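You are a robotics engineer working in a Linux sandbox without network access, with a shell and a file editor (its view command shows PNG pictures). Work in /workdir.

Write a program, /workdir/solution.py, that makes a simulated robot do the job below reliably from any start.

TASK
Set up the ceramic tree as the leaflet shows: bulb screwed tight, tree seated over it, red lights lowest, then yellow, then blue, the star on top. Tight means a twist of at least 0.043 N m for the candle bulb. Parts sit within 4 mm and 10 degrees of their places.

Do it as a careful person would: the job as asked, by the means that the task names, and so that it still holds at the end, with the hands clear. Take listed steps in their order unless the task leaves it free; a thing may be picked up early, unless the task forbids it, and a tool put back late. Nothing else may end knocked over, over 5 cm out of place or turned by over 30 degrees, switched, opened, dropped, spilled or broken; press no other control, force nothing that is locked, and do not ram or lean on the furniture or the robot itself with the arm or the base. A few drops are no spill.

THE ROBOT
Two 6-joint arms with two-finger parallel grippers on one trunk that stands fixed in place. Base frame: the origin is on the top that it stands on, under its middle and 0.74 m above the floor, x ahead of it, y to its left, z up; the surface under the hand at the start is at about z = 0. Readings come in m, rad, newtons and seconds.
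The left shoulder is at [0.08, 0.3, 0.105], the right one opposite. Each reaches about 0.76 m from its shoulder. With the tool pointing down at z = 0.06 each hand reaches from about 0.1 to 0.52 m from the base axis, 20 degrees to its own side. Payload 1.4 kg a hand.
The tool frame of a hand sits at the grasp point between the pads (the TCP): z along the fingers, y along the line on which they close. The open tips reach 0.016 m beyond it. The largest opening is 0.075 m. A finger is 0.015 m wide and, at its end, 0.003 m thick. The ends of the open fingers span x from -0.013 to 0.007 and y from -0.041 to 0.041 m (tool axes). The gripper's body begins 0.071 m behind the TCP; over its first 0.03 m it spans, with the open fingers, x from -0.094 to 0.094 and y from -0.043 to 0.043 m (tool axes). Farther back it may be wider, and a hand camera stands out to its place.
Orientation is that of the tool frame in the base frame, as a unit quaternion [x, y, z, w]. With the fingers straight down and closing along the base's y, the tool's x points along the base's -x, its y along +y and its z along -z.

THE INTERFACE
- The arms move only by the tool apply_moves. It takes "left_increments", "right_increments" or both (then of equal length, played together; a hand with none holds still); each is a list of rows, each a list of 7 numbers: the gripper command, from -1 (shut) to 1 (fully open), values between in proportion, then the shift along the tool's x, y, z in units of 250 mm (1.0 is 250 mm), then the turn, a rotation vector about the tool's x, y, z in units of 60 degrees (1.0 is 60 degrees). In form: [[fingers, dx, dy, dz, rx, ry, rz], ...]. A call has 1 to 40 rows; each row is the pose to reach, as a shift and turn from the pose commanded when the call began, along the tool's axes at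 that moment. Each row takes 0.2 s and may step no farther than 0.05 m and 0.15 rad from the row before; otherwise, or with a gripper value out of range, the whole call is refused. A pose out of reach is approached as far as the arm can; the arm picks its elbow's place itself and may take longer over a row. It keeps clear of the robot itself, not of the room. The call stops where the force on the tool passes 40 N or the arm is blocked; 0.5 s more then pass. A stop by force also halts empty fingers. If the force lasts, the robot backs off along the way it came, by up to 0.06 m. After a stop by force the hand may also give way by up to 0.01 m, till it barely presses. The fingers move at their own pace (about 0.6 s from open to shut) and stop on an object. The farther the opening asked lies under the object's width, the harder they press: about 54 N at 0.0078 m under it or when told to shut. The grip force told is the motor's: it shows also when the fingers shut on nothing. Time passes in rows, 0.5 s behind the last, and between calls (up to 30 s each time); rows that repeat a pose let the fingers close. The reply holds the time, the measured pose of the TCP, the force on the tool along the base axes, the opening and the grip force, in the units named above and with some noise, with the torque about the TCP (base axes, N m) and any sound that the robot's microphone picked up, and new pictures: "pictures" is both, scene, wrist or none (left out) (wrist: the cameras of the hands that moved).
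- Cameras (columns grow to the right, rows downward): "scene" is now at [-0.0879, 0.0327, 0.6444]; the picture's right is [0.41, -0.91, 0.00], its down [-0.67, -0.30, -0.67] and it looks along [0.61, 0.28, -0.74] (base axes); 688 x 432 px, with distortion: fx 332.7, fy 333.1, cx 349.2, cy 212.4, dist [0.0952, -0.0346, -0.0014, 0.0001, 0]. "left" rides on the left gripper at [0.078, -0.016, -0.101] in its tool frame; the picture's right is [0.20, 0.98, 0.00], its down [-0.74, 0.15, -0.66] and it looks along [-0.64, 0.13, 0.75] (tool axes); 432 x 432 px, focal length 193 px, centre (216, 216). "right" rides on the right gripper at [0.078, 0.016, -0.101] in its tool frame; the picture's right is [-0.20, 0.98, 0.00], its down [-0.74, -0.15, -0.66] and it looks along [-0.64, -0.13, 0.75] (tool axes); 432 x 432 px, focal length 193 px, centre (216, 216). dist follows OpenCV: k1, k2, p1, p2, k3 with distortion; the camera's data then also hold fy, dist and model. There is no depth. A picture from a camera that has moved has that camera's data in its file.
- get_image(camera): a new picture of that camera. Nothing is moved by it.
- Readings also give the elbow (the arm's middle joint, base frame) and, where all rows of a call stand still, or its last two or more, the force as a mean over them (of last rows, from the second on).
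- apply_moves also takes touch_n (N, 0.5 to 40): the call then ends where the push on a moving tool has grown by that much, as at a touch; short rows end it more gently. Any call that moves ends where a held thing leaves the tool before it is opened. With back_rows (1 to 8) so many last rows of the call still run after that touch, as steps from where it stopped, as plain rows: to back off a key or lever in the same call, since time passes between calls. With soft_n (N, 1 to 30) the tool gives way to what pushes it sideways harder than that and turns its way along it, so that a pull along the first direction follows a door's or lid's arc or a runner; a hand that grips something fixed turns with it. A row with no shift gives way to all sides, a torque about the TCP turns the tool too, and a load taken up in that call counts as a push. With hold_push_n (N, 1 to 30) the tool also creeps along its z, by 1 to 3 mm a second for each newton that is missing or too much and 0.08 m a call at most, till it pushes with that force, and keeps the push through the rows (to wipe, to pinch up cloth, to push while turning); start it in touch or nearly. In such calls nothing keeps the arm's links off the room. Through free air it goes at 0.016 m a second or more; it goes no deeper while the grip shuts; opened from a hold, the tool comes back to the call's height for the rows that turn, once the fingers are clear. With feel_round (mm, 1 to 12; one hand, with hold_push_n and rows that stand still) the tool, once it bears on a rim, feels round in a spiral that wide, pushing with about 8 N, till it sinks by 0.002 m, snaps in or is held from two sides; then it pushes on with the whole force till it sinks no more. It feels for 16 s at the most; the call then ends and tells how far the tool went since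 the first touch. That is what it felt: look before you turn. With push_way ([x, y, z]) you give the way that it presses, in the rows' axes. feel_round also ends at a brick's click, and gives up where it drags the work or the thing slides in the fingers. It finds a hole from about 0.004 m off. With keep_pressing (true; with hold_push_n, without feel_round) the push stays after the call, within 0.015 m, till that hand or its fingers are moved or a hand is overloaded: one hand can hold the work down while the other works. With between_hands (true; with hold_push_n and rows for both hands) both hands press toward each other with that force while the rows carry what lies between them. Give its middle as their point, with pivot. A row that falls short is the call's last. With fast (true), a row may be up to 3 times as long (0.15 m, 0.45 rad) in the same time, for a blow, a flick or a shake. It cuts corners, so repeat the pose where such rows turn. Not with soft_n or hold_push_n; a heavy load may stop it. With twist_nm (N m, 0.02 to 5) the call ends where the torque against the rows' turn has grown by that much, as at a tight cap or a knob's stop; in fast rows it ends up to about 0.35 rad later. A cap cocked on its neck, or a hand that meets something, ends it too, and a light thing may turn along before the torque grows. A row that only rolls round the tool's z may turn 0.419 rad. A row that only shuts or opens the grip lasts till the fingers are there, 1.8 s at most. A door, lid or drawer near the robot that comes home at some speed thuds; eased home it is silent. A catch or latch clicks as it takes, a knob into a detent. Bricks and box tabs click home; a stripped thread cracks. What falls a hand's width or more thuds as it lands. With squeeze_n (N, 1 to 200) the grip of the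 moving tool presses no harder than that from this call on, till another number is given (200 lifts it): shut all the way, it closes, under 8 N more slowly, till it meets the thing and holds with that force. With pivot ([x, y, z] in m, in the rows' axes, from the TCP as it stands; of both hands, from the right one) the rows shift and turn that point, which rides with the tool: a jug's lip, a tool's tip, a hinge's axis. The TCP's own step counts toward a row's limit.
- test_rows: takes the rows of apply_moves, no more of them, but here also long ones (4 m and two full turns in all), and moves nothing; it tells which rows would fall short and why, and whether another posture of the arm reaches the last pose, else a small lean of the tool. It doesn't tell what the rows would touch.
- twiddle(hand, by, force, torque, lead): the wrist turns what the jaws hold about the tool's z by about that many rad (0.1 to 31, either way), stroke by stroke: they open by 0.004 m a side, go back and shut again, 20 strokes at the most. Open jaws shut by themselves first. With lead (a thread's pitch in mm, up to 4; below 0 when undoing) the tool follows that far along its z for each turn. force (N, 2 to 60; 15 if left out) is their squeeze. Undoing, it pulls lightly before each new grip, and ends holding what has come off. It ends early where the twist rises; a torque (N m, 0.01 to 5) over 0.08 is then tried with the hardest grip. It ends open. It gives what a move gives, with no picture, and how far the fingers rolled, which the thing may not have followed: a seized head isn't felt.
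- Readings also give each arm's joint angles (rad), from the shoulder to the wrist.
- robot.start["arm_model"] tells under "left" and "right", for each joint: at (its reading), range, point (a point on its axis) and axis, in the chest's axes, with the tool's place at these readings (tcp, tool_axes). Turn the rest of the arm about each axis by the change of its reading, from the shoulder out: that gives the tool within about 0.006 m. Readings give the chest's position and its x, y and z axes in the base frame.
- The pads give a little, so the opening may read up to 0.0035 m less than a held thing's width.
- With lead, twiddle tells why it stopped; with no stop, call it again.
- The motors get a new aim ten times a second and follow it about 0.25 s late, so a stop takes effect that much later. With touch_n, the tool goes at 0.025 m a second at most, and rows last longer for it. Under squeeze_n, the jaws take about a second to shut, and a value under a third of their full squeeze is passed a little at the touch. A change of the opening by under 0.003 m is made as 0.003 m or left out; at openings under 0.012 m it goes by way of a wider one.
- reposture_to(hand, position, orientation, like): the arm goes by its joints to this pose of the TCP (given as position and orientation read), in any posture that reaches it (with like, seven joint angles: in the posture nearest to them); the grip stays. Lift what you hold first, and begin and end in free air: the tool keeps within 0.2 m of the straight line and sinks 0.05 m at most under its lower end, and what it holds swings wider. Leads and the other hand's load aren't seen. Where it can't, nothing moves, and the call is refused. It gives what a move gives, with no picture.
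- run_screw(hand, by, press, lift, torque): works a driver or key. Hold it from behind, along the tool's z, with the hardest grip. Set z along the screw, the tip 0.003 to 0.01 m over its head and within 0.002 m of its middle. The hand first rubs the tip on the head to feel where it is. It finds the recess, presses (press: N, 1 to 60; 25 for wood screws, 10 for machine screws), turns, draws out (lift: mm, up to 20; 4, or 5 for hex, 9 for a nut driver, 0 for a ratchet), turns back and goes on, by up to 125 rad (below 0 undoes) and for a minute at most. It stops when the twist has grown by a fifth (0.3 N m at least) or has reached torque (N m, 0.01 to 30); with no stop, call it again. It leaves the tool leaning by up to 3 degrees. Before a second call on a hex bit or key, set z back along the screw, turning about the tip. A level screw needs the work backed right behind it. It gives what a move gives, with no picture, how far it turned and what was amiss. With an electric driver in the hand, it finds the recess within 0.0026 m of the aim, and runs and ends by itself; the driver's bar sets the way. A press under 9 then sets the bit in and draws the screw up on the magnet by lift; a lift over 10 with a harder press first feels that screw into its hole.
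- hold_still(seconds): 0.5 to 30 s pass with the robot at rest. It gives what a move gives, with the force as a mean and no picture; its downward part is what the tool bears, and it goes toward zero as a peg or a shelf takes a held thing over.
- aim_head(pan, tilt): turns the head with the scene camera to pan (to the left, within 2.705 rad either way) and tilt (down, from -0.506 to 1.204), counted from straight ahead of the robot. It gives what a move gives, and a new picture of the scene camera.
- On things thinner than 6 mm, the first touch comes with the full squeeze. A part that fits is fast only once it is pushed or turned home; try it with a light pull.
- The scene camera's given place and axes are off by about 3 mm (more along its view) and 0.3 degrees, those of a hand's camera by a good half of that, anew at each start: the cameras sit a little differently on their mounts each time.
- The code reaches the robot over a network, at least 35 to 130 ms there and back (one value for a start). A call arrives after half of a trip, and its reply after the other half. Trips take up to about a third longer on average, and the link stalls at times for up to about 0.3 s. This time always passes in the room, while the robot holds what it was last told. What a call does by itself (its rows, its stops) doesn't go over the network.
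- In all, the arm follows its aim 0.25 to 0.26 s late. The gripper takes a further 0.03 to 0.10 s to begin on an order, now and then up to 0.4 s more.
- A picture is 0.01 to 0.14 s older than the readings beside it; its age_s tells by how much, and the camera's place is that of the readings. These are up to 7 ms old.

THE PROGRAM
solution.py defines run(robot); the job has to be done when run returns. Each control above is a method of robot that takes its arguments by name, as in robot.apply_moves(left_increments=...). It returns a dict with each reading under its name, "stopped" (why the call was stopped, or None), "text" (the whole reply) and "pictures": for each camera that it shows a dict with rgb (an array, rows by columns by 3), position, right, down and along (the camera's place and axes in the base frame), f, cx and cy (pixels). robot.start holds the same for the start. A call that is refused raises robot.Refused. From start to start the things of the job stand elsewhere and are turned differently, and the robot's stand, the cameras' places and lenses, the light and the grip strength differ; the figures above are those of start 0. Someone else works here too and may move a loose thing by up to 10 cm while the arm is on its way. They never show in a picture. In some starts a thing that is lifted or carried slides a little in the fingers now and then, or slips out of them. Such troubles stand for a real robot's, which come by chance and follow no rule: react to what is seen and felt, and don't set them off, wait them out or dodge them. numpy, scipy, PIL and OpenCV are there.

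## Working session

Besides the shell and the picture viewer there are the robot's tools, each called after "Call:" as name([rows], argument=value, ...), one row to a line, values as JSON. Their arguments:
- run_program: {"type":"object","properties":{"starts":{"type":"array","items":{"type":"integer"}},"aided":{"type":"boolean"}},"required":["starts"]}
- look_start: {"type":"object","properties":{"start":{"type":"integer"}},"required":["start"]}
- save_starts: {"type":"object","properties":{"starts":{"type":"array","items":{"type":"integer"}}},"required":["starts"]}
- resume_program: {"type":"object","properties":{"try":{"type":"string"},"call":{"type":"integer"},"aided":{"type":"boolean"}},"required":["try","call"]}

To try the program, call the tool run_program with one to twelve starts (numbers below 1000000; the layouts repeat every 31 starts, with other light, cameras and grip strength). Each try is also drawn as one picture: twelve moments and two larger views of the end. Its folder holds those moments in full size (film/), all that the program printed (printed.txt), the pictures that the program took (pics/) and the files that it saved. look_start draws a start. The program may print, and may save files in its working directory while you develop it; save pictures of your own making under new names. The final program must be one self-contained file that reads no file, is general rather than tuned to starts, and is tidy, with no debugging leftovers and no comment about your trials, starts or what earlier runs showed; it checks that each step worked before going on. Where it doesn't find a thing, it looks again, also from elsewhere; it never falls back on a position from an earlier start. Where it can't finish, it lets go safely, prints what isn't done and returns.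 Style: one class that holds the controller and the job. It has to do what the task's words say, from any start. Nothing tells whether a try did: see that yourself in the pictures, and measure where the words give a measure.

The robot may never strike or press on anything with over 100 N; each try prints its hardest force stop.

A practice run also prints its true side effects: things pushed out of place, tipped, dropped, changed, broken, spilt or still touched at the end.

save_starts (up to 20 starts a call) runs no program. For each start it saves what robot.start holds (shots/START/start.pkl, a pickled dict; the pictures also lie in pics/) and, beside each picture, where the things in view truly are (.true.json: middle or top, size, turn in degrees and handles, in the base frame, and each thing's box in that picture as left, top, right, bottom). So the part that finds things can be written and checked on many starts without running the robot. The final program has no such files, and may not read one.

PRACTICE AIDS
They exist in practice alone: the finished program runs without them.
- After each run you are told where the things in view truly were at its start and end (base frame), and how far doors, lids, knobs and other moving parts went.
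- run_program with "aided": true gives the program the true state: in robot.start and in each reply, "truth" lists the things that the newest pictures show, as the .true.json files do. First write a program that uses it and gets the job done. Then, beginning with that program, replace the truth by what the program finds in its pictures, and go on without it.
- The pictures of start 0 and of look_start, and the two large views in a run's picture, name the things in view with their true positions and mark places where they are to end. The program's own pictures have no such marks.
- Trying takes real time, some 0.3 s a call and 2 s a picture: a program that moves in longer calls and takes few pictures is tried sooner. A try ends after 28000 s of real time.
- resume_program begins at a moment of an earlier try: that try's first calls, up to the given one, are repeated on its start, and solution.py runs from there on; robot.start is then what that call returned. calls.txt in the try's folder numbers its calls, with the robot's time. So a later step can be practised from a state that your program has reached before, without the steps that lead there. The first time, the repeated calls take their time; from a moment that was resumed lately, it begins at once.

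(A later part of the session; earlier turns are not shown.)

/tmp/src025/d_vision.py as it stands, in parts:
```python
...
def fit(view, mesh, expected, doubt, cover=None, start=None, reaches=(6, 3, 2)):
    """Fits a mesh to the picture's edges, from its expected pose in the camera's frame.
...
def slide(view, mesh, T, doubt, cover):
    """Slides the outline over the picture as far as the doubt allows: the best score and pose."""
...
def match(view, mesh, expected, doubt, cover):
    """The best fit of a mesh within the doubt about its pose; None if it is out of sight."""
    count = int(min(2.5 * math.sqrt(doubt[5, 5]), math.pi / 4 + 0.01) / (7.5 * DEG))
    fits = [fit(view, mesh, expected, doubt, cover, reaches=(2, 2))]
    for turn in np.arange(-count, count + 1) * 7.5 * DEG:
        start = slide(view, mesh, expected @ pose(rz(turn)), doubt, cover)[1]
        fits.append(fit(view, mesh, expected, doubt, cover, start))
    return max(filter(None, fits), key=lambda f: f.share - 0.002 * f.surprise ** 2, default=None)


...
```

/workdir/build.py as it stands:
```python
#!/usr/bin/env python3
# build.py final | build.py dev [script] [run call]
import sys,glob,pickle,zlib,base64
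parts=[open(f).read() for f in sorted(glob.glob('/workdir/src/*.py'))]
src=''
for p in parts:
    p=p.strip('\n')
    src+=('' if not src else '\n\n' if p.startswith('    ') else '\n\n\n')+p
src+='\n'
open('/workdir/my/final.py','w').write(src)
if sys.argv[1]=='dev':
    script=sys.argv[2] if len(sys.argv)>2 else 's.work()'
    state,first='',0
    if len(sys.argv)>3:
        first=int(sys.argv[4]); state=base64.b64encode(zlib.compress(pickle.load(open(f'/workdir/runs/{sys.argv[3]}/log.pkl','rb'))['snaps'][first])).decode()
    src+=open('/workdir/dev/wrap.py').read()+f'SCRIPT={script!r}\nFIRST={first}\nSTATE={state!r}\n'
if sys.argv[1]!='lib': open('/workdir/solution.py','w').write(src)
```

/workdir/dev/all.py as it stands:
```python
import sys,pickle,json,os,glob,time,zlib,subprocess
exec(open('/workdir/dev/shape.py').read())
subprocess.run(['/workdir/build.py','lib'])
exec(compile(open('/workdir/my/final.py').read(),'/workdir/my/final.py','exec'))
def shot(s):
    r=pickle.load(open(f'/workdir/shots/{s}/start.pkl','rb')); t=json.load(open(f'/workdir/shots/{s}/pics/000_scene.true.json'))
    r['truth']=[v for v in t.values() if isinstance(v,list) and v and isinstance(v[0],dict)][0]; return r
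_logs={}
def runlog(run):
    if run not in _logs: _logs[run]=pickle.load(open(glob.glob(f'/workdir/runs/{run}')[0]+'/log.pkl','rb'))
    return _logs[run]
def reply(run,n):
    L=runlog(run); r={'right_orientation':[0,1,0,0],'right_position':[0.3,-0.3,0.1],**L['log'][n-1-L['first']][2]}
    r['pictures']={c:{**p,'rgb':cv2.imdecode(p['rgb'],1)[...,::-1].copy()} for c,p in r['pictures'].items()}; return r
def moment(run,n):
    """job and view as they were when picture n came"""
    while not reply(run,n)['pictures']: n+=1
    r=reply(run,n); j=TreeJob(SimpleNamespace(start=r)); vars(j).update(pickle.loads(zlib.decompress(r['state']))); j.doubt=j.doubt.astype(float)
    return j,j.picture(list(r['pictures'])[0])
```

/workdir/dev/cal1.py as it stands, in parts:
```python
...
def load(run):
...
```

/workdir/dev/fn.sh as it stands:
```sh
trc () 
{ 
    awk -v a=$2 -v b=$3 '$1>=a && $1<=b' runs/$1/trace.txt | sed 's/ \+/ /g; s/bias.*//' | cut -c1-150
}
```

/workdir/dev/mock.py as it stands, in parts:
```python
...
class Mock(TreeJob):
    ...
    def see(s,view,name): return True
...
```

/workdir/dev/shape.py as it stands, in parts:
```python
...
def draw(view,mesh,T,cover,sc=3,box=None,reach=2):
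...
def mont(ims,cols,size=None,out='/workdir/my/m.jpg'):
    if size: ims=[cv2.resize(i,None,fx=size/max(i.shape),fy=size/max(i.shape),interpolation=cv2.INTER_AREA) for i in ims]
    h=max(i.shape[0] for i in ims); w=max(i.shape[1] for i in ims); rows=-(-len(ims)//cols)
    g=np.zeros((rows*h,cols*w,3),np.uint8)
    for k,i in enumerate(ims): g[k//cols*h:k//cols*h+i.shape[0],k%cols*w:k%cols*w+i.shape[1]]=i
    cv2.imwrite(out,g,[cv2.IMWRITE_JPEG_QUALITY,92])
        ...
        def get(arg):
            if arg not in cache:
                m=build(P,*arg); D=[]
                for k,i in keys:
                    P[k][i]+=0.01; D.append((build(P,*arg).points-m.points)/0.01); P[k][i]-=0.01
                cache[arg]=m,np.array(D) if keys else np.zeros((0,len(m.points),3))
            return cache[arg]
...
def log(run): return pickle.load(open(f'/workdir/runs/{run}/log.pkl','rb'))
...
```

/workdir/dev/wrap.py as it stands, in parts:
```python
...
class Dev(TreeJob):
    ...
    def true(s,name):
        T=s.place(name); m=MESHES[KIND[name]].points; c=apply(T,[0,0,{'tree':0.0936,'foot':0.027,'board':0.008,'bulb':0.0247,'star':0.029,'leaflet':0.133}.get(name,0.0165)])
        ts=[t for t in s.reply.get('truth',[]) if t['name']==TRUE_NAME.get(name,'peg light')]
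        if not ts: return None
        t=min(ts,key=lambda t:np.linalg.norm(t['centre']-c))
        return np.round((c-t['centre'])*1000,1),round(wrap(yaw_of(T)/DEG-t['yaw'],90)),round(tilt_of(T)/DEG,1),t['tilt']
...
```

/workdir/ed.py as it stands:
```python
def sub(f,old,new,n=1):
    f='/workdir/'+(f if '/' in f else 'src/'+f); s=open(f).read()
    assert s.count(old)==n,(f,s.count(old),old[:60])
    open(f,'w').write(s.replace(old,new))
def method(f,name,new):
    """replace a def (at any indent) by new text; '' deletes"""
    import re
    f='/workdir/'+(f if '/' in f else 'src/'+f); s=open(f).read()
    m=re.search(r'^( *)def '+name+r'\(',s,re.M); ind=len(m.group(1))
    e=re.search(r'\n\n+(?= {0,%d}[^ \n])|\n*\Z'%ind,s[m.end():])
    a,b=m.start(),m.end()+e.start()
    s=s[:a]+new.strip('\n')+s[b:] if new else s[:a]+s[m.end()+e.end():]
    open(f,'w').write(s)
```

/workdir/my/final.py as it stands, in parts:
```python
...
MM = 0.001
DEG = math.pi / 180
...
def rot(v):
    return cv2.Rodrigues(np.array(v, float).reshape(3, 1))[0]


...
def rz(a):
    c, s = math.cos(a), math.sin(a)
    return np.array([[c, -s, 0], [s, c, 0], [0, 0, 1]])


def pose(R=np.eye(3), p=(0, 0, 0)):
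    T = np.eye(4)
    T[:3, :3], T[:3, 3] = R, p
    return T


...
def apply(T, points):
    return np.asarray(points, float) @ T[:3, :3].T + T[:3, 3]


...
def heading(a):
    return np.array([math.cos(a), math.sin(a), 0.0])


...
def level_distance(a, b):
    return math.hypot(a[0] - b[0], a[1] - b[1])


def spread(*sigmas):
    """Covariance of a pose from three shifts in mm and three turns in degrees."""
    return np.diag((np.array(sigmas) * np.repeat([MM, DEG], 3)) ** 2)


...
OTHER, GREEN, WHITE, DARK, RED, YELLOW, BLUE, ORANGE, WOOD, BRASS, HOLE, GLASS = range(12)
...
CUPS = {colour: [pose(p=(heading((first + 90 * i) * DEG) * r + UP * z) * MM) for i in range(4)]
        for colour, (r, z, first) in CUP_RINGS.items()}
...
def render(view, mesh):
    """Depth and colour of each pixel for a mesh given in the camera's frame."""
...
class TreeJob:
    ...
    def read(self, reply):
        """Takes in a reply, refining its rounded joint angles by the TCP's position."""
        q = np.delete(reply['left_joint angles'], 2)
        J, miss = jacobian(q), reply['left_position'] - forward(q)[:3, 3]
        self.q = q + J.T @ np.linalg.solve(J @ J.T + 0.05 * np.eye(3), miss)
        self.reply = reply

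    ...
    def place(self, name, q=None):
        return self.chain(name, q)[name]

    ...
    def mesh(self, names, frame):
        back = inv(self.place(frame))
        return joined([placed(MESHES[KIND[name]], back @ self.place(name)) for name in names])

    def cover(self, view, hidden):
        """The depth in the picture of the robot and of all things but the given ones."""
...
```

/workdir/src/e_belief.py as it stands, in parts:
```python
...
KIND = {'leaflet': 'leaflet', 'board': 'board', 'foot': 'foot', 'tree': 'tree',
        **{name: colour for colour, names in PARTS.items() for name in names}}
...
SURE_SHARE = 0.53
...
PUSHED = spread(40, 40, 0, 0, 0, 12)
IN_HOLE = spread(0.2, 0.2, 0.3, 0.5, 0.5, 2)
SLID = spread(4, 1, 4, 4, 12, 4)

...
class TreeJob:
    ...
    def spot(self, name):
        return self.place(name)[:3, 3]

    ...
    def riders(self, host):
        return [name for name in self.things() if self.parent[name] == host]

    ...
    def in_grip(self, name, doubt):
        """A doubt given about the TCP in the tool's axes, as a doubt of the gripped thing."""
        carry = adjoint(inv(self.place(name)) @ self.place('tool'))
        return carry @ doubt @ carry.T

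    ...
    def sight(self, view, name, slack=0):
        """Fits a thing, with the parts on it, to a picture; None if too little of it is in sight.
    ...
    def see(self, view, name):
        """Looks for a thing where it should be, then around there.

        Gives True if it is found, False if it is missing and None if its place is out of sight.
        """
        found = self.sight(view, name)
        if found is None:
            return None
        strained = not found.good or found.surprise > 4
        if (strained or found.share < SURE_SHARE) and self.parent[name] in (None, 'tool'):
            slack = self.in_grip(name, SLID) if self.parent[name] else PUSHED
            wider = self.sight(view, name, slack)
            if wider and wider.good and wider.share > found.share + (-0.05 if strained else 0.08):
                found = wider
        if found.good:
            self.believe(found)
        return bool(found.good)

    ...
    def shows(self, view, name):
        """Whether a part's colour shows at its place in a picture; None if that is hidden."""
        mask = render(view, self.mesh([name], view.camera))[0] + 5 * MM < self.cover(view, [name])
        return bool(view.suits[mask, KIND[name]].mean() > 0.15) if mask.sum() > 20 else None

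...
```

View /workdir/runs/028_start19/pics/000_scene.png

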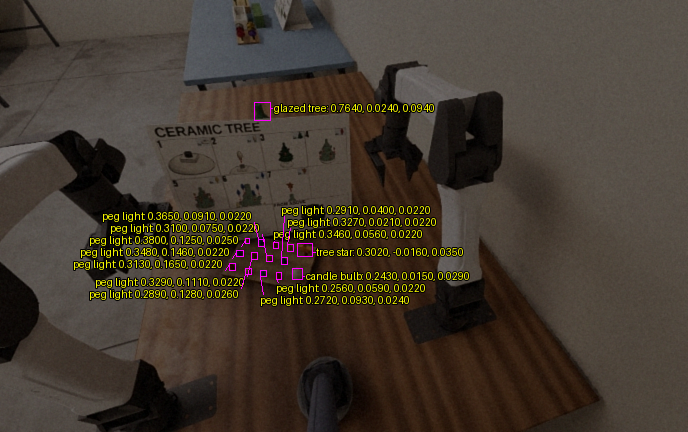

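View /workdir/runs/026_start50/film.png

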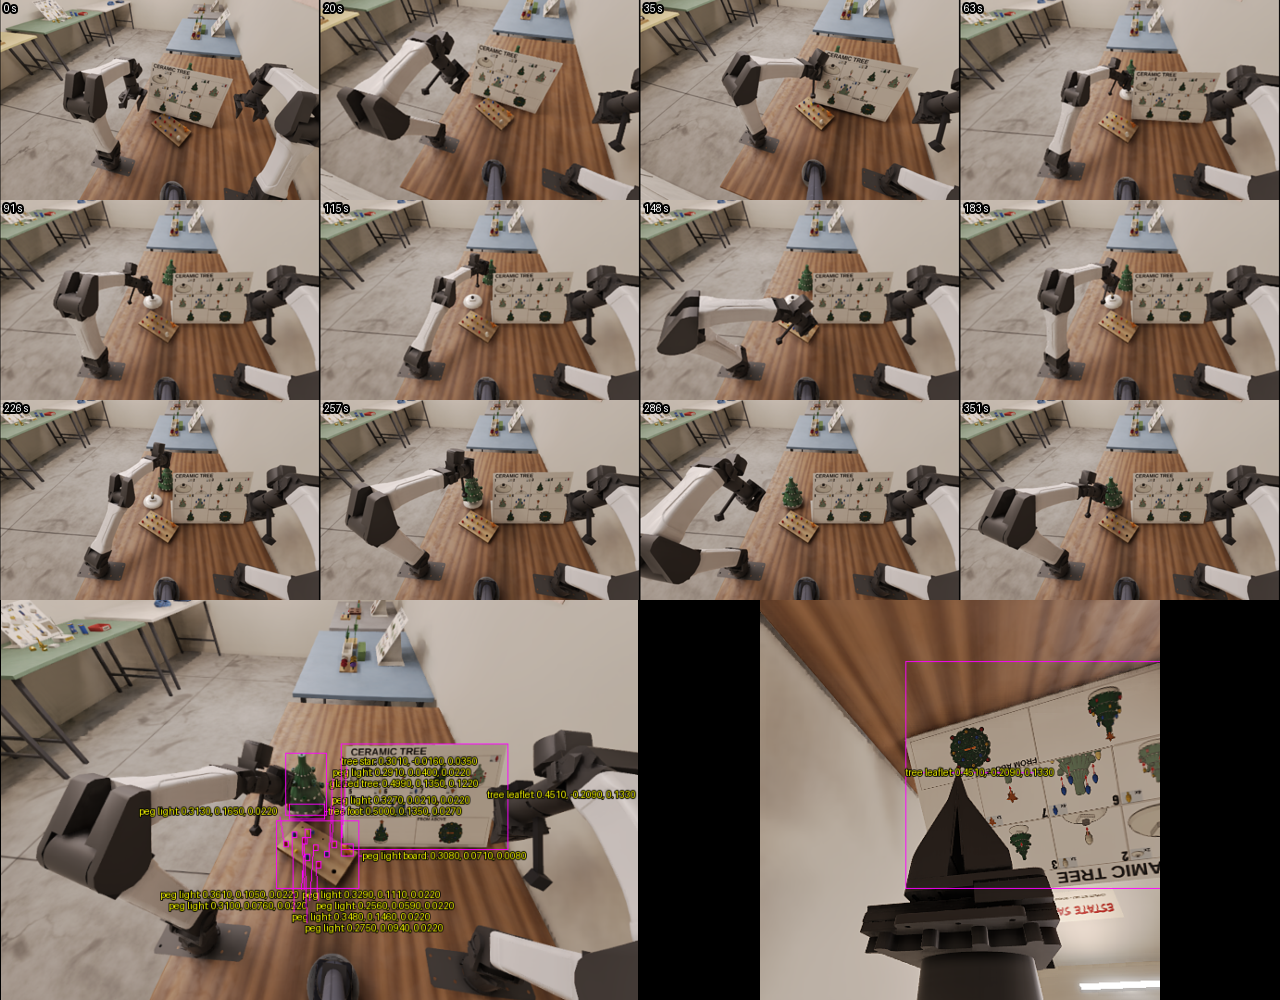

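```bash
cd /workdir; cat runs/026_start50/printed.txt | cut -c1-400 | head -40; python3 - <<'E'
import json,glob
for c in ('scene','left','right'):
    t=json.load(open(f'/workdir/shots/19/pics/000_{c}.true.json'))
    L=[v for v in t.values() if isinstance(v,list) and v and isinstance(v[0],dict)]
    print(c)
    for x in (L[0] if L else []): print(' ',{k:v for k,v in x.items() if k not in('box',)})
E
```

```text
The tree is set up.

calls 203 pics 82 cpu 29
scene
  {'name': 'tree foot', 'centre': [0.592, 0.029, 0.027], 'size': [0.136, 0.136, 0.054], 'yaw': -178.0, 'tilt': 0, 'foot_top_z': [0.0, 0.054]}
  {'name': 'glazed tree', 'centre': [0.764, 0.024, 0.094], 'size': [0.139, 0.139, 0.187], 'yaw': 177.0, 'tilt': 0, 'foot_top_z': [0.0, 0.187]}
  {'name': 'peg light', 'centre': [0.313, 0.165, 0.022], 'size': [0.012, 0.012, 0.034], 'yaw': -130.0, 'tilt': 0, 'foot_top_z': [0.006, 0.039]}
  {'name': 'peg light', 'centre': [0.329, 0.111, 0.022], 'size': [0.012, 0.012, 0.034], 'yaw': -129.0, 'tilt': 0, 'foot_top_z': [0.006, 0.039]}
  {'name': 'peg light', 'centre': [0.346, 0.056, 0.022], 'size': [0.012, 0.012, 0.034], 'yaw': -133.0, 'tilt': 0, 'foot_top_z': [0.006, 0.039]}
  {'name': 'peg light', 'centre': [0.256, 0.059, 0.022], 'size': [0.012, 0.012, 0.034], 'yaw': -114.0, 'tilt': 0, 'foot_top_z': [0.006, 0.039]}
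  {'name': 'peg light', 'centre': [0.38, 0.125, 0.025], 'size': [0.012, 0.012, 0.034], 'yaw': -127.0, 'tilt': 21, 'foot_top_z': [0.007, 0.044]}
  {'name': 'peg light', 'centre': [0.289, 0.128, 0.026], 'size': [0.012, 0.012, 0.034], 'yaw': -126.0, 'tilt': 27, 'foot_top_z': [0.007, 0.045]}
  {'name': 'peg light', 'centre': [0.31, 0.075, 0.022], 'size': [0.012, 0.012, 0.034], 'yaw': -130.0, 'tilt': 0, 'foot_top_z': [0.006, 0.039]}
  {'name': 'peg light', 'centre': [0.327, 0.021, 0.022], 'size': [0.012, 0.012, 0.034], 'yaw': -138.0, 'tilt': 0, 'foot_top_z': [0.006, 0.039]}
  {'name': 'peg light', 'centre': [0.348, 0.146, 0.022], 'size': [0.012, 0.012, 0.034], 'yaw': -130.0, 'tilt': 0, 'foot_top_z': [0.006, 0.039]}
  {'name': 'peg light', 'centre': [0.365, 0.091, 0.022], 'size': [0.012, 0.012, 0.034], 'yaw': -130.0, 'tilt': 0, 'foot_top_z': [0.006, 0.039]}
  {'name': 'peg light', 'centre': [0.272, 0.093, 0.024], 'size': [0.012, 0.012, 0.034], 'yaw': -129.0, 'tilt': 15, 'foot_top_z': [0.006, 0.042]}
  {'name': 'peg light', 'centre': [0.291, 0.04, 0.022], 'size': [0.012, 0.012, 0.034], 'yaw': -129.0, 'tilt': 0, 'foot_top_z': [0.006, 0.039]}
  {'name': 'tree star', 'centre': [0.302, -0.016, 0.035], 'size': [0.042, 0.012, 0.058], 'yaw': -125.0, 'tilt': 0, 'foot_top_z': [0.006, 0.064]}
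  {'name': 'candle bulb', 'centre': [0.243, 0.015, 0.029], 'size': [0.022, 0.022, 0.049], 'yaw': -128.0, 'tilt': 0, 'foot_top_z': [0.004, 0.053]}
left
  {'name': 'tree foot', 'centre': [0.592, 0.029, 0.027], 'size': [0.136, 0.136, 0.054], 'yaw': -178.0, 'tilt': 0, 'foot_top_z': [0.0, 0.054]}
  {'name': 'glazed tree', 'centre': [0.764, 0.024, 0.094], 'size': [0.139, 0.139, 0.187], 'yaw': 177.0, 'tilt': 0, 'foot_top_z': [0.0, 0.187]}
  {'name': 'peg light', 'centre': [0.313, 0.165, 0.022], 'size': [0.012, 0.012, 0.034], 'yaw': -130.0, 'tilt': 0, 'foot_top_z': [0.006, 0.039]}
  {'name': 'peg light', 'centre': [0.329, 0.111, 0.022], 'size': [0.012, 0.012, 0.034], 'yaw': -129.0, 'tilt': 0, 'foot_top_z': [0.006, 0.039]}
  {'name': 'peg light', 'centre': [0.346, 0.056, 0.022], 'size': [0.012, 0.012, 0.034], 'yaw': -133.0, 'tilt': 0, 'foot_top_z': [0.006, 0.039]}
  {'name': 'peg light', 'centre': [0.256, 0.059, 0.022], 'size': [0.012, 0.012, 0.034], 'yaw': -114.0, 'tilt': 0, 'foot_top_z': [0.006, 0.039]}
  {'name': 'peg light', 'centre': [0.38, 0.125, 0.025], 'size': [0.012, 0.012, 0.034], 'yaw': -127.0, 'tilt': 21, 'foot_top_z': [0.007, 0.044]}
  {'name': 'peg light', 'centre': [0.289, 0.128, 0.026], 'size': [0.012, 0.012, 0.034], 'yaw': -126.0, 'tilt': 27, 'foot_top_z': [0.007, 0.045]}
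  {'name': 'peg light', 'centre': [0.31, 0.075, 0.022], 'size': [0.012, 0.012, 0.034], 'yaw': -130.0, 'tilt': 0, 'foot_top_z': [0.006, 0.039]}
  {'name': 'peg light', 'centre': [0.327, 0.021, 0.022], 'size': [0.012, 0.012, 0.034], 'yaw': -138.0, 'tilt': 0, 'foot_top_z': [0.006, 0.039]}
  {'name': 'peg light', 'centre': [0.348, 0.146, 0.022], 'size': [0.012, 0.012, 0.034], 'yaw': -130.0, 'tilt': 0, 'foot_top_z': [0.006, 0.039]}
  {'name': 'peg light', 'centre': [0.365, 0.091, 0.022], 'size': [0.012, 0.012, 0.034], 'yaw': -130.0, 'tilt': 0, 'foot_top_z': [0.006, 0.039]}
  {'name': 'peg light', 'centre': [0.272, 0.093, 0.024], 'size': [0.012, 0.012, 0.034], 'yaw': -129.0, 'tilt': 15, 'foot_top_z': [0.006, 0.042]}
  {'name': 'peg light', 'centre': [0.291, 0.04, 0.022], 'size': [0.012, 0.012, 0.034], 'yaw': -129.0, 'tilt': 0, 'foot_top_z': [0.006, 0.039]}
  {'name': 'tree star', 'centre': [0.302, -0.016, 0.035], 'size': [0.042, 0.012, 0.058], 'yaw': -125.0, 'tilt': 0, 'foot_top_z': [0.006, 0.064]}
  {'name': 'candle bulb', 'centre': [0.243, 0.015, 0.029], 'size': [0.022, 0.022, 0.049], 'yaw': -128.0, 'tilt': 0, 'foot_top_z': [0.004, 0.053]}
right
  {'name': 'tree foot', 'centre': [0.592, 0.029, 0.027], 'size': [0.136, 0.136, 0.054], 'yaw': -178.0, 'tilt': 0, 'foot_top_z': [0.0, 0.054]}
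  {'name': 'glazed tree', 'centre': [0.764, 0.024, 0.094], 'size': [0.139, 0.139, 0.187], 'yaw': 177.0, 'tilt': 0, 'foot_top_z': [0.0, 0.187]}
  {'name': 'peg light', 'centre': [0.313, 0.165, 0.022], 'size': [0.012, 0.012, 0.034], 'yaw': -130.0, 'tilt': 0, 'foot_top_z': [0.006, 0.039]}
  {'name': 'peg light', 'centre': [0.329, 0.111, 0.022], 'size': [0.012, 0.012, 0.034], 'yaw': -129.0, 'tilt': 0, 'foot_top_z': [0.006, 0.039]}
  {'name': 'peg light', 'centre': [0.346, 0.056, 0.022], 'size': [0.012, 0.012, 0.034], 'yaw': -133.0, 'tilt': 0, 'foot_top_z': [0.006, 0.039]}
  {'name': 'peg light', 'centre': [0.256, 0.059, 0.022], 'size': [0.012, 0.012, 0.034], 'yaw': -114.0, 'tilt': 0, 'foot_top_z': [0.006, 0.039]}
  {'name': 'peg light', 'centre': [0.38, 0.125, 0.025], 'size': [0.012, 0.012, 0.034], 'yaw': -127.0, 'tilt': 21, 'foot_top_z': [0.007, 0.044]}
  {'name': 'peg light', 'centre': [0.289, 0.128, 0.026], 'size': [0.012, 0.012, 0.034], 'yaw': -126.0, 'tilt': 27, 'foot_top_z': [0.007, 0.045]}
  {'name': 'peg light', 'centre': [0.31, 0.075, 0.022], 'size': [0.012, 0.012, 0.034], 'yaw': -130.0, 'tilt': 0, 'foot_top_z': [0.006, 0.039]}
  {'name': 'peg light', 'centre': [0.327, 0.021, 0.022], 'size': [0.012, 0.012, 0.034], 'yaw': -138.0, 'tilt': 0, 'foot_top_z': [0.006, 0.039]}
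  {'name': 'peg light', 'centre': [0.348, 0.146, 0.022], 'size': [0.012, 0.012, 0.034], 'yaw': -130.0, 'tilt': 0, 'foot_top_z': [0.006, 0.039]}
  {'name': 'peg light', 'centre': [0.365, 0.091, 0.022], 'size': [0.012, 0.012, 0.034], 'yaw': -130.0, 'tilt': 0, 'foot_top_z': [0.006, 0.039]}
  {'name': 'peg light', 'centre': [0.272, 0.093, 0.024], 'size': [0.012, 0.012, 0.034], 'yaw': -129.0, 'tilt': 15, 'foot_top_z': [0.006, 0.042]}
  {'name': 'peg light', 'centre': [0.291, 0.04, 0.022], 'size': [0.012, 0.012, 0.034], 'yaw': -129.0, 'tilt': 0, 'foot_top_z': [0.006, 0.039]}
  {'name': 'tree star', 'centre': [0.302, -0.016, 0.035], 'size': [0.042, 0.012, 0.058], 'yaw': -125.0, 'tilt': 0, 'foot_top_z': [0.006, 0.064]}
  {'name': 'candle bulb', 'centre': [0.243, 0.015, 0.029], 'size': [0.022, 0.022, 0.049], 'yaw': -128.0, 'tilt': 0, 'foot_top_z': [0.004, 0.053]}
```

```bash
cd /workdir; . dev/fn.sh; trc 026_start50 0 32 | grep -v BAD | cut -c1-140; python3 - <<'E'
exec(open('/workdir/dev/all.py').read())
L=runlog('026_start50')['log']
for n,(c,k,r) in enumerate(L[:32],1):
    t=r.get('truth') or []
    o=[(x['name'][-7:],x['centre'],x['yaw'],x['tilt']) for x in t if x['name'] in('tree leaflet','tree foot','peg light board') or x['tilt']>3]
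    if r['pictures']: print(n,o)
E
```

```text
0 > survey t=0
0 > travel t=0
1 move 10 by [-35.6 -17.1 73.2] err [ 0.1 -0.2 1.1] 
2 saw leaflet sh 0.78 n 428 sur 3.2 [-6.4 2.7 15.1 3.9 4.2 3.2] at [481.7 31. 8.8] err
2 saw board sh 0.72 n 376 sur 0.7 [-1.2 3.8 -2.3 0.1 0. 1.6] at [303.9 68.2 -0. ] err
2 sight scene tree none
2 sight scene tree none
3 saw leaflet sh 0.76 n 391 sur 1.5 [-2.3 -2.9 2.5 -0. 0.1 -0.1] at [483.7 33.6 10.1] err
3 sight scene tree none
3 sight scene tree none
3 sight scene tree none
4 saw leaflet sh 0.77 n 390 sur 1.0 [ 0.6 -0.6 2.3 0.2 0. 0.1] at [484.8 34.4 11. ] err
4 sight scene tree none
4 sight scene tree none
5 saw board sh 0.66 n 507 sur 0.9 [-3.2 6.1 2.1 0.5 -0.6 2. ] at [308.6 70.8 -0. ] err
5 sight left foot none
5 sight left foot none
5 sight left tree none
5 > clear_leaflet t=14
6 > travel t=20
7 move 13 by [220.8 3.8 -58.3] err [-0.6 0.1 -2. ] 
8 move 11 by [ -3.7 -80.1 -1.7] err [ 0.1 -5.7 -1.5] 
9 saw leaflet sh 0.94 n 349 sur 1.3 [ -2.1 -10.7 6.6 0.6 -0.8 0.1] at [473.1 -13.3 14.9] err
10 move 9 by [-11.3 -53.9 -1.4] err [ 0.1 -3.3 -1.3] 
11 saw leaflet sh 0.93 n 350 sur 0.7 [ 1.1 -5.5 0.3 -0.8 -0.2 2.2] at [465.9 -64.2 14.2] err
12 move 9 by [-13.1 -54.5 -1.2] err [-1.5 -0.6 -2.7] 
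13 saw leaflet sh 0.87 n 347 sur 0.5 [-0.8 -1.5 0. -0.9 0.2 0.6] at [ 464.3 -113.4 14.1] err
14 move 8 by [ -4.5 -49.9 -2.6] err [ 0. 0. -2.7] 
15 saw leaflet sh 0.80 n 341 sur 0.9 [-4. 2.5 -0.3 -1.5 0.6 1.2] at [ 467. -159.4 14.2] err
16 move 8 by [ -0.5 -46.2 -2.6] err [ 0.6 -0.9 0.8] 
17 saw leaflet sh 0.74 n 301 sur 1.1 [-5.5 5.8 -3.3 -1.6 0.1 0.4] at [ 473.5 -203.4 12. ] err
18 move 7 by [ 2.9 35.1 0.7] err [3.1 7.6 7.5] 
18 > survey t=44
18 > travel t=44
19 move 17 by [-188.5 242.8 66.3] err [-0.9 3. 1. ] 
20 saw leaflet sh 0.72 n 416 sur 2.8 [-14.5 14.7 -4.3 3.8 0. 4. ] at [ 474. -211.9 -2.8] err
20 saw board sh 0.74 n 385 sur 0.7 [-0.8 1.3 -2.7 0.1 0. 0. ] at [308.5 69.8 -0. ] err
20 saw foot sh 0.94 n 89 sur 0.6 [ 6.1 0.5 0.2 0. -0. -2.6] at [589.5 27.5 0. ] err [-2.5 -1.5 0. ] -5 0.0 0
20 saw tree sh 0.83 n 188 sur 2.0 [-15.7 -1.9 -4. -0.2 0.1 -3.2] at [765.5 22.1 -0. ] err [ 1.5 -1.8 -0.4] 0 0.1 0
21 saw board sh 0.67 n 531 sur 0.4 [-0.1 0.5 -0.4 0. -0.1 0.1] at [309.8 70.1 -0. ] err
21 saw foot sh 0.79 n 111 sur 1.5 [-1.8 3.3 0.5 -0.1 -0.1 0.8] at [591.8 27.9 -0. ] err [-0.2 -1.1 -0. ] -4 0.1 0
21 saw tree sh 0.69 n 299 sur 1.7 [ 4.4 -2. -3.5 0.2 0.1 0. ] at [765.8 22.3 -0.1] err [ 1.8 -1.7 -0.5] 0 0.0 0
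21 > set_bulb t=53
21 > fetch_foot t=53
21 > close_in foot t=53
21 > travel foot t=53
22 move 19 by [ 314. -226.7 -95.4] err [ 1. -3.9 -1.5] 
23 move 4 by [ 1. -4. -1.5] err [-1. 0. -2.1] 
24 saw foot sh 0.77 n 348 sur 2.2 [-2.8 -6. 3. -0.1 -0. 3.6] at [592.2 27.4 0.1] err [ 0.1 -1.6 0.1] -1 0.1 0
25 move 7 by [ 0.4 -17.3 -25.9] err [ 0.1 -0. 0.5] 
26 saw foot sh 0.82 n 412 sur 0.7 [ 0.1 0.1 0. -0.2 -0.1 -0.2] at [592.2 27.5 0.1] err [ 0.1 -1.5 0.1] -1 0.1 0
27 move 5 by [ 3.7 -7.2 -17.4] err [ 0.8 0.5 -1.5] 
28 move 4 by [ 0.8 0.6 -1.5] err [ 0.3 0.5 -0.4] 
29 saw foot sh 0.81 n 529 sur 1.0 [ 0.3 0.3 -0.1 -0.2 -0.1 0.2] at [592.2 27.5 0.1] err [ 0.1 -1.5 0.1] -1 0.2 0
29 > shut foot t=67
30 > drag foot t=69
31 move 12 by [-24.9 31.4 -0.6] err [-8. 6.9 -0.8] 
32 saw foot sh 0.80 n 533 sur 0.8 [ 0.3 -0.1 0.8 -0.1 -0.1 1.5] at [575.5 51.7 0.1] err [1.4 0.8 0.1] -3 0.2 0
2 [('ee foot', [0.592, 0.029, 0.027], -178.0, 0), ('g light', [0.38, 0.125, 0.025], -127.0, 21), ('g light', [0.289, 0.128, 0.026], -126.0, 27), ('g light', [0.272, 0.093, 0.024], -129.0, 15)]
3 [('ee foot', [0.592, 0.029, 0.027], -178.0, 0), ('g light', [0.38, 0.125, 0.025], -127.0, 21), ('g light', [0.289, 0.128, 0.026], -126.0, 27), ('g light', [0.272, 0.093, 0.024], -129.0, 15)]
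4 [('ee foot', [0.592, 0.029, 0.027], -178.0, 0), ('g light', [0.38, 0.125, 0.025], -127.0, 21), ('g light', [0.289, 0.128, 0.026], -126.0, 27), ('g light', [0.272, 0.093, 0.024], -129.0, 15)]
5 [('ee foot', [0.592, 0.029, 0.027], -178.0, 0), ('g light', [0.38, 0.125, 0.025], -127.0, 21), ('g light', [0.289, 0.128, 0.026], -126.0, 27), ('g light', [0.272, 0.093, 0.024], -129.0, 15)]
9 [('ee foot', [0.592, 0.029, 0.027], -178.0, 0), ('g light', [0.37, 0.124, 0.023], 114.0, 66), ('g light', [0.289, 0.128, 0.026], -126.0, 27)]
11 [('ee foot', [0.592, 0.029, 0.027], -178.0, 0), ('g light', [0.358, 0.103, 0.023], -38.0, 72), ('g light', [0.289, 0.128, 0.026], -126.0, 27), ('g light', [0.362, 0.09, 0.023], -135.0, 15)]
13 [('ee foot', [0.592, 0.029, 0.027], -178.0, 0), ('g light', [0.354, 0.1, 0.022], -59.0, 90), ('g light', [0.289, 0.128, 0.026], -126.0, 27), ('g light', [0.36, 0.09, 0.025], 148.0, 24)]
15 [('ee foot', [0.592, 0.029, 0.027], -178.0, 0), ('g light', [0.354, 0.1, 0.022], -59.0, 90), ('g light', [0.289, 0.128, 0.026], -126.0, 27), ('g light', [0.36, 0.09, 0.026], 141.0, 24)]
17 [('ee foot', [0.592, 0.029, 0.027], -178.0, 0), ('g light', [0.354, 0.1, 0.022], -59.0, 90), ('g light', [0.289, 0.128, 0.026], -126.0, 27), ('g light', [0.36, 0.09, 0.026], 141.0, 24)]
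20 [('ee foot', [0.592, 0.029, 0.027], -178.0, 0), ('g light', [0.354, 0.1, 0.022], -59.0, 90), ('g light', [0.289, 0.128, 0.026], -126.0, 27), ('g light', [0.36, 0.09, 0.026], 141.0, 24)]
21 [('ee foot', [0.592, 0.029, 0.027], -178.0, 0), ('g light', [0.354, 0.1, 0.022], -59.0, 90), ('g light', [0.289, 0.128, 0.026], -126.0, 27), ('g light', [0.36, 0.09, 0.026], 141.0, 24)]
24 [('ee foot', [0.592, 0.029, 0.027], -178.0, 0), ('g light', [0.354, 0.1, 0.022], -59.0, 90), ('leaflet', [0.449, -0.212, 0.145], -88.0, 8), ('t board', [0.308, 0.071, 0.008], -118.0, 0)]
26 [('ee foot', [0.592, 0.029, 0.027], -178.0, 0), ('g light', [0.354, 0.1, 0.022], -59.0, 90), ('leaflet', [0.449, -0.212, 0.145], -88.0, 8), ('t board', [0.308, 0.071, 0.008], -118.0, 0)]
29 [('ee foot', [0.592, 0.029, 0.027], -178.0, 0), ('g light', [0.354, 0.1, 0.022], -59.0, 90), ('leaflet', [0.449, -0.212, 0.145], -88.0, 8), ('t board', [0.308, 0.071, 0.008], -118.0, 0)]
32 [('ee foot', [0.574, 0.051, 0.027], -174.0, 0), ('g light', [0.354, 0.1, 0.022], -59.0, 90), ('leaflet', [0.446, -0.21, 0.144], -87.0, 8), ('t board', [0.308, 0.071, 0.008], -118.0, 0)]
```

```bash
cd /workdir; cat > /tmp/st.py <<'E'
exec(open('/workdir/dev/all.py').read())
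for d in sorted(glob.glob('/workdir/runs/027_*')):
    run=os.path.basename(d); N=len(runlog(run)['log']); out=[]
    for n in (N-1,N):
        j,v=moment(run,n); j.see(v,'tree')
        mask = render(v, j.mesh(['star'], v.camera))[0] + 5 * MM < j.cover(v, ['star'])
        bg=np.roll(mask,-30,1)|np.roll(mask,30,1)
        if mask.sum()<20: out.append('hidden'); continue
        lg=np.log(v.rgb+8); rd,bl=lg[...,0]-lg[...,1],lg[...,2]-lg[...,1]
        out.append('%s n%d r%.2f b%.2f O %.2f/%.2f Y %.2f/%.2f B %.2f/%.2f'%(v.camera[0],mask.sum(),np.median(rd[mask]),np.median(bl[mask]),*[v.suits[m,c].mean() for c in (ORANGE,YELLOW,BRASS) for m in (mask,bg)]))
    print(run[-3:],*out,sep=' | '); _logs.clear()
E
python3 /tmp/st.py; cat dev/mock.py; cat dev/ov.py
```

```text
196 | s n105 r0.69 b-0.98 O 0.65/0.00 Y 0.05/0.03 B 0.15/0.03 | hidden
199 | s n94 r0.47 b-0.50 O 0.25/0.00 Y 0.11/0.05 B 0.25/0.04 | l n56 r0.28 b-0.43 O 0.16/0.00 Y 0.19/0.03 B 0.29/0.02
201 | s n66 r0.49 b-0.53 O 0.34/0.00 Y 0.11/0.04 B 0.29/0.04 | l n95 r0.35 b-0.50 O 0.22/0.00 Y 0.17/0.03 B 0.30/0.02
207 | s n128 r0.64 b-0.90 O 0.69/0.01 Y 0.11/0.05 B 0.30/0.05 | l n207 r0.46 b-0.49 O 0.31/0.00 Y 0.11/0.02 B 0.23/0.01
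208 | s n55 r0.46 b-0.56 O 0.31/0.00 Y 0.16/0.05 B 0.34/0.04 | l n95 r0.37 b-0.73 O 0.36/0.00 Y 0.34/0.03 B 0.55/0.03
209 | s n83 r0.54 b-0.69 O 0.48/0.00 Y 0.10/0.04 B 0.28/0.03 | l n40 r0.42 b-0.39 O 0.24/0.00 Y 0.08/0.05 B 0.18/0.04
210 | s n102 r0.51 b-0.52 O 0.29/0.00 Y 0.09/0.04 B 0.24/0.03 | l n54 r0.41 b-0.56 O 0.27/0.00 Y 0.17/0.03 B 0.31/0.02
211 | s n57 r0.48 b-0.69 O 0.47/0.01 Y 0.18/0.07 B 0.37/0.07 | hidden
213 | s n106 r0.65 b-0.81 O 0.59/0.00 Y 0.07/0.05 B 0.19/0.05 | l n73 r0.41 b-0.39 O 0.13/0.00 Y 0.11/0.03 B 0.19/0.02
214 | s n133 r0.64 b-0.78 O 0.59/0.01 Y 0.07/0.05 B 0.21/0.05 | hidden
215 | s n49 r0.44 b-0.50 O 0.25/0.00 Y 0.13/0.04 B 0.27/0.03 | l n75 r0.37 b-0.58 O 0.24/0.00 Y 0.26/0.03 B 0.41/0.03
216 | s n67 r0.47 b-0.60 O 0.37/0.00 Y 0.20/0.06 B 0.41/0.06 | hidden
exec(open('/workdir/dev/all.py').read())
def layout(s):
    r=shot(s); st=truth(r,'tree star'); b=truth(r,'candle bulb'); y=bearing(st[:3,3]-b[:3,3])-math.pi/2
    return r,{'leaflet':pickle.load(open('/workdir/my/leaf.pkl','rb'))[s],'board':pose(rz(y),(st[:3,3]-rz(y)@[0.08,0.035,0])*[1,1,0]),'foot':truth(r,'tree foot'),'tree':truth(r,'glazed tree')}
class Mock(TreeJob):
    def __init__(s,start,jig=None):
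        r,L=layout(start); super().__init__(SimpleNamespace(start=r)); s.width=0; s.out=[]; s.n=0; s.pics=0; s.strokes=0; s.qs=[]
        if jig: jig(L)
        for k,T in L.items(): s.assume(k,None,T,ON_TABLE)
        for p,h in HOLES.items(): s.assume(p,'board',h,IN_HOLE)
    def follow(s,path,free=True):
        s.q=s.command=path[-1]; s.n+=1; s.qs+=list(path[::3])+[path[-1]]; return 0
    def drive(s,c,**k): s.reply['left_grip_width']=s.opening or s.width; s.n+=1
    def shut(s,name,sq=200):
        s.width=GRIP_WIDTH[KIND.get(name,name)]; super().shut(name,sq); T=s.place('tool')
        if name=='bulb' and s.parent[name]=='foot':
            s.strokes+=1; s.local['bulb']=BULB_SEAT; s.reply['left_torque']=[0,0,0.2*(s.strokes>2)]
        elif name in('foot','tree','cup'): s.out.append('%s(az%d,p%d,e%.2f)'%(name,(bearing(T[:3,2])-outward(T[:3,3]))/DEG,-math.asin(T[2,2])/DEG,s.q[2]))
    def drag(s,name,route):
        a=s.spot(name); super().drag(name,route); s.out.append('r%.3f>%.3f'%(reach_of(a),reach_of(s.spot(name))))
    def picture(s,camera): s.pics+=1; return SimpleNamespace(camera=camera)
    def see(s,view,name): return True
    def advance(s):
        super().advance(); s.finished|='SHORT' in os.environ and 'tree' in s.seats
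    def shows(s,*a): return True
    def sight(s,*a): return None
    def call(s,*a,**k): pass
    def seek(s,*a): return True
    def find_camera(s): pass
    def plan_screwing(s):
        p=super().plan_screwing(); s.out.append('screw%d:%d'%(p[0],(p[2]-p[1])/DEG)); return p
    def plan_light(s,c):
        p=super().plan_light(c); s.out.append('%s%.0f/%d'%(p[1][0],p[0],round(-math.asin(p[2][2,2])/DEG)) if p[0]>0 else ''); return p
    def turn_tree(s,a):
        y=yaw_of(s.place('tree')); super().turn_tree(a); s.out[-1]='T%d'%(wrap(yaw_of(s.place('tree'))-y)/DEG)
    def pick(s,name,g,*a):
        if name=='star': s.out.append('star%d,%d'%(wrap(bearing(g[:3,2])-yaw_of(s.place('star')),math.pi)/DEG,-math.asin(g[2,2])/DEG))
        super().pick(name,g,*a)
if __name__=='__main__':
    for st in map(int,sys.argv[1:]) if len(sys.argv)>1 else [i for i in range(31) if i!=26]:
        m=Mock(st); t=time.time()
        try: m.work()
        except RuntimeError as e: m.out.append('FAIL '+str(e))
        print(st,*(m.out[:m.out.index(next(o for o in m.out if o[:1]=='r' and '/' in o))] if 'star' in m.seats and 'ALL' not in os.environ else m.out),np.round(m.spot('foot')[:2],2),m.n,m.pics,'%.0fs'%(time.time()-t))
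# ov.py run cols size n:name[:full] ...
exec(open('/workdir/dev/all.py').read())
run,cols,size=sys.argv[1],int(sys.argv[2]),int(sys.argv[3]); ims=[]
for a in sys.argv[4:]:
    n,*rest=a.split(':'); j,v=moment(run,int(n))
    if not rest: im=(255*(v.rgb[...,::-1].clip(0,255)/255)**0.8).astype(np.uint8); txt=a
    else:
        for name in rest[0].replace('_',' ').split(','):
            f=j.sight(v,name); own=[name]+[p for p in j.riders(name) if p in HOLES]; m=j.mesh(own,name); cv=j.cover(v,own)
            T=f.pose if f and 'e' not in rest[1:] else inv(j.place(v.camera))@j.place(name)
            if f and f.good: j.believe(f)
        box=(0,0)+v.rgb.shape[1::-1] if 'f' in rest[1:] else None
        l=outline(v,m,T,cv); ext=max(np.ptp(l.uv,axis=0))+20 if box is None else max(box)
        im=draw(v,m,T,cv,sc=size/ext,box=box); txt=a+(' %.2f'%f.share if f else '')
    if v.camera=='left': im=im[::-1,::-1] if j.place('left')[2,1]>0 else im
    im=np.ascontiguousarray(im); cv2.putText(im,txt,(3,14),0,0.5,(0,255,255),1); ims.append(im)
mont(ims,cols,size)
```

```bash
cd /workdir; rm -rf /tmp/src027; cp -r src /tmp/src027; cat > /tmp/e1.py <<'E'
from ed import *
sub('e_belief.py','''        return bool(view.suits[mask, KIND[name]].mean() > 0.15) if mask.sum() > 20 else None''',
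'''        least = 0.07 if name == 'star' else 0.15
        return bool(view.suits[mask, KIND[name]].mean() > least) if mask.sum() > 20 else None''')
sub('e_belief.py','''SLID = spread(4, 1, 4, 4, 12, 4)''','''LEANING = spread(1.5, 1.5, 2.5, 15, 15, 0)
SLID = spread(4, 1, 4, 4, 12, 4)''')
sub('e_belief.py','''        strained = not found.good or found.surprise > 4
        if (strained or found.share < SURE_SHARE) and self.parent[name] in (None, 'tool'):
            slack = self.in_grip(name, SLID) if self.parent[name] else PUSHED
            wider = self.sight(view, name, slack)
''','''        strained = not found.good or found.surprise > 4
        slacks = {None: PUSHED, 'board': LEANING, 'tool': self.in_grip(name, SLID)}
        if (strained or found.share < SURE_SHARE) and self.parent[name] in slacks:
            wider = self.sight(view, name, slacks[self.parent[name]])
''')
E
PYTHONPATH=/workdir python3 /tmp/e1.py; cat > /tmp/ln.py <<'E'
exec(open('/workdir/dev/all.py').read())
np.set_printoptions(precision=1,suppress=True)
run='026_start50'; L=runlog(run)['log']
for n in range(20,len(L)+1):
    if 'left' not in L[n-1][2]['pictures']: continue
    j,v=moment(run,n)
    if level_distance(j.spot('left'),j.spot('board'))>0.16: continue
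    j.see(v,'board'); out=[]
    for p in j.riders('board'):
        if KIND[p] not in CUPS: continue
        a=j.sight(v,p); b=j.sight(v,p,LEANING)
        if a and b and (a.share<0.53 or p in('yellow light 2','blue light 3','blue light 2')): out.append('%s%s n%d %.2f>%.2f t%d'%(p[0],p[-1],a.count,a.share,b.share,np.linalg.norm(b.change[3:5])/DEG))
    print(n,np.round(j.spot('left')*1000),*out,sep=' | ')
E
python3 /tmp/ln.py
```

```text
79 | [164. 111. 100.] | b2 n33 0.51>0.54 t17 | b3 n45 0.94>0.95 t0
81 | [168. 105.  81.] | b2 n35 0.39>0.66 t12 | b3 n56 0.93>0.93 t1
83 | [168. 104.  80.] | b2 n34 0.42>0.74 t11 | b3 n56 0.93>0.94 t1
86 | [167. 105. 136.] | b2 n30 0.53>0.65 t8 | b3 n33 0.91>0.94 t0
89 | [386. 161. 149.]
91 | [385. 161. 136.]
97 | [385. 161. 133.]
102 | [386. 161. 123.]
135 | [452. 122. 244.]
138 | [382. 145. 245.]
141 | [382. 146. 239.]
145 | [382. 147. 204.]
149 | [382. 148. 183.]
152 | [383. 147. 178.]
156 | [387. 147. 157.]
161 | [369. 152. 198.]
167 | [243. 159.  92.] | y1 n48 0.03>0.08 t10 | y2 n46 0.01>0.52 t17 | b2 n38 0.44>0.79 t19 | b3 n55 0.93>0.93 t3
169 | [249. 149.  63.] | y1 n50 0.03>0.05 t5 | y2 n104 0.05>0.35 t17 | b2 n30 0.38>0.64 t24 | b3 n94 0.81>0.81 t7
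173 | [254. 143.  44.] | r2 n50 0.37>0.36 t9 | y1 n53 0.02>0.08 t31 | y2 n149 0.08>0.34 t24 | b2 n24 0.04>0.40 t14 | b3 n123 0.83>0.83 t1
175 | [254. 143.  44.] | r2 n50 0.37>0.36 t11 | y1 n49 0.03>0.06 t30 | y2 n149 0.09>0.36 t17 | b2 n27 0.07>0.41 t16 | b3 n123 0.82>0.82 t1
178 | [254. 145. 102.] | y1 n47 0.05>0.06 t4 | b2 n68 0.32>0.67 t53
187 | [320. 224. 103.] | y1 n51 0.02>0.04 t6
190 | [321. 223.  92.] | y1 n53 0.01>0.04 t7
196 | [320. 222.  92.] | y1 n51 0.02>0.06 t7
199 | [321. 222.  81.] | y1 n54 0.02>0.04 t16
203 | [306. 228. 110.] | y1 n44 0.01>0.06 t18 | b2 n43 0.02>0.35 t12
```

```bash
cd /workdir; cat > /tmp/ln2.py <<'E'
exec(open('/workdir/dev/all.py').read())
np.set_printoptions(precision=1,suppress=True)
run='026_start50'; ims=[]
for n,p in ((5,'yellow light 2'),(5,'blue light 3'),(5,'yellow light 1'),(20,'yellow light 2'),(21,'yellow light 2'),(167,'yellow light 2'),(169,'yellow light 2'),(167,'blue light 2')):
    j,v=moment(run,n); j.see(v,'board')
    a=j.sight(v,p); b=j.sight(v,p,LEANING)
    if not b: print(n,p,None); continue
    T=j.place(v.camera)@b.pose
    print(n,p,a and (a.count,round(a.share,2)),round(b.share,2),b.change/np.repeat([MM,DEG],3),apply(T,[0,0,0.0165])*1000)
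    ims.append(draw(v,j.mesh([p],p),b.pose,j.cover(v,[p]),sc=6))
mont(ims,4,260)
E
python3 /tmp/ln2.py
```

```text
5 yellow light 2 None
5 blue light 3 None
5 yellow light 1 None
20 yellow light 2 None
21 yellow light 2 None
167 yellow light 2 (46, np.float64(0.01)) 0.52 [ 2.2 -3.7  7.  16.7  3.8 -0.1] [287.5 130.7  28.7]
169 yellow light 2 (104, np.float64(0.05)) 0.35 [-1.4  0.8  1.3  1.7 17.2 -0.1] [295.1 126.2  23. ]
167 blue light 2 (38, np.float64(0.44)) 0.79 [-1.6 -0.5  3.6  8.4 17.1 -0.3] [362.7  89.8  25.3]
```

View /workdir/my/m.jpg

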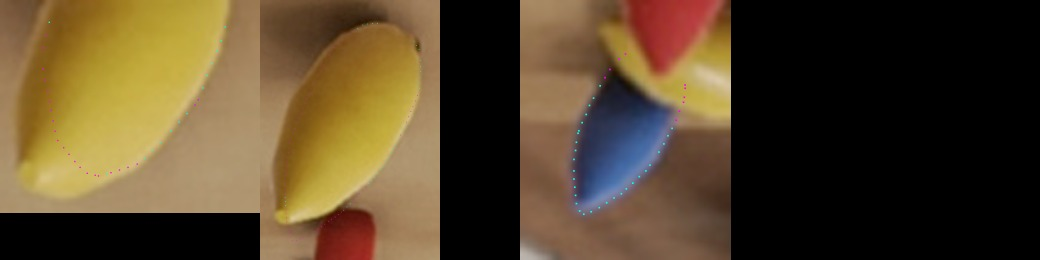

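```bash
cd /workdir; cat > /tmp/e2.py <<'E'
from ed import *
sub('d_vision.py','''    fits = [fit(view, mesh, expected, doubt, cover, reaches=(2, 2))]
    for turn in np.arange(-count, count + 1) * 7.5 * DEG:
        start = slide(view, mesh, expected @ pose(rz(turn)), doubt, cover)[1]
''','''    turns = [rz(i * 7.5 * DEG) for i in range(-count, count + 1)]
    if min(doubt[3, 3], doubt[4, 4]) > (14 * DEG) ** 2:
        turns += [rot(22 * DEG * heading(i * 60 * DEG)) for i in range(6)]
    fits = [fit(view, mesh, expected, doubt, cover, reaches=(2, 2))]
    for turn in turns:
        start = slide(view, mesh, expected @ pose(turn), doubt, cover)[1]
''')
E
PYTHONPATH=/workdir python3 /tmp/e2.py; sed -i "s/for n,p in (.*/for n,p in [(n,p) for p in ('yellow light 2','blue light 2') for n in (167,169,173,178)]:/" /tmp/ln2.py; python3 /tmp/ln2.py
```

```text
167 yellow light 2 (46, np.float64(0.01)) 0.88 [-1.3  2.5  5.  19.  19.3  0.2] [292.2 127.2  25.7]
169 yellow light 2 (104, np.float64(0.05)) 0.71 [-0.5  0.2  6.1 18.2 17.1 -0.4] [290.2 128.1  27. ]
173 yellow light 2 (149, np.float64(0.08)) 0.61 [-0.6  2.6  5.3 23.4 17.7 -1.7] [291.1 127.7  25.6]
178 yellow light 2 None
167 blue light 2 (38, np.float64(0.44)) 0.79 [-1.6 -0.5  3.6  8.4 17.1 -0.3] [362.7  89.8  25.3]
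169 blue light 2 (30, np.float64(0.38)) 0.71 [-2.   1.3  4.7 17.9 18.3  0.6] [362.1  90.2  25.6]
173 blue light 2 (24, np.float64(0.04)) 0.4 [-0.3 -0.6  2.1  0.6 14.9  0.1] [364.2  88.1  24.1]
178 blue light 2 (68, np.float64(0.32)) 0.86 [-0.2  5.2  2.5 15.1 13.6 -0.2] [365.8  87.6  23.9]
```

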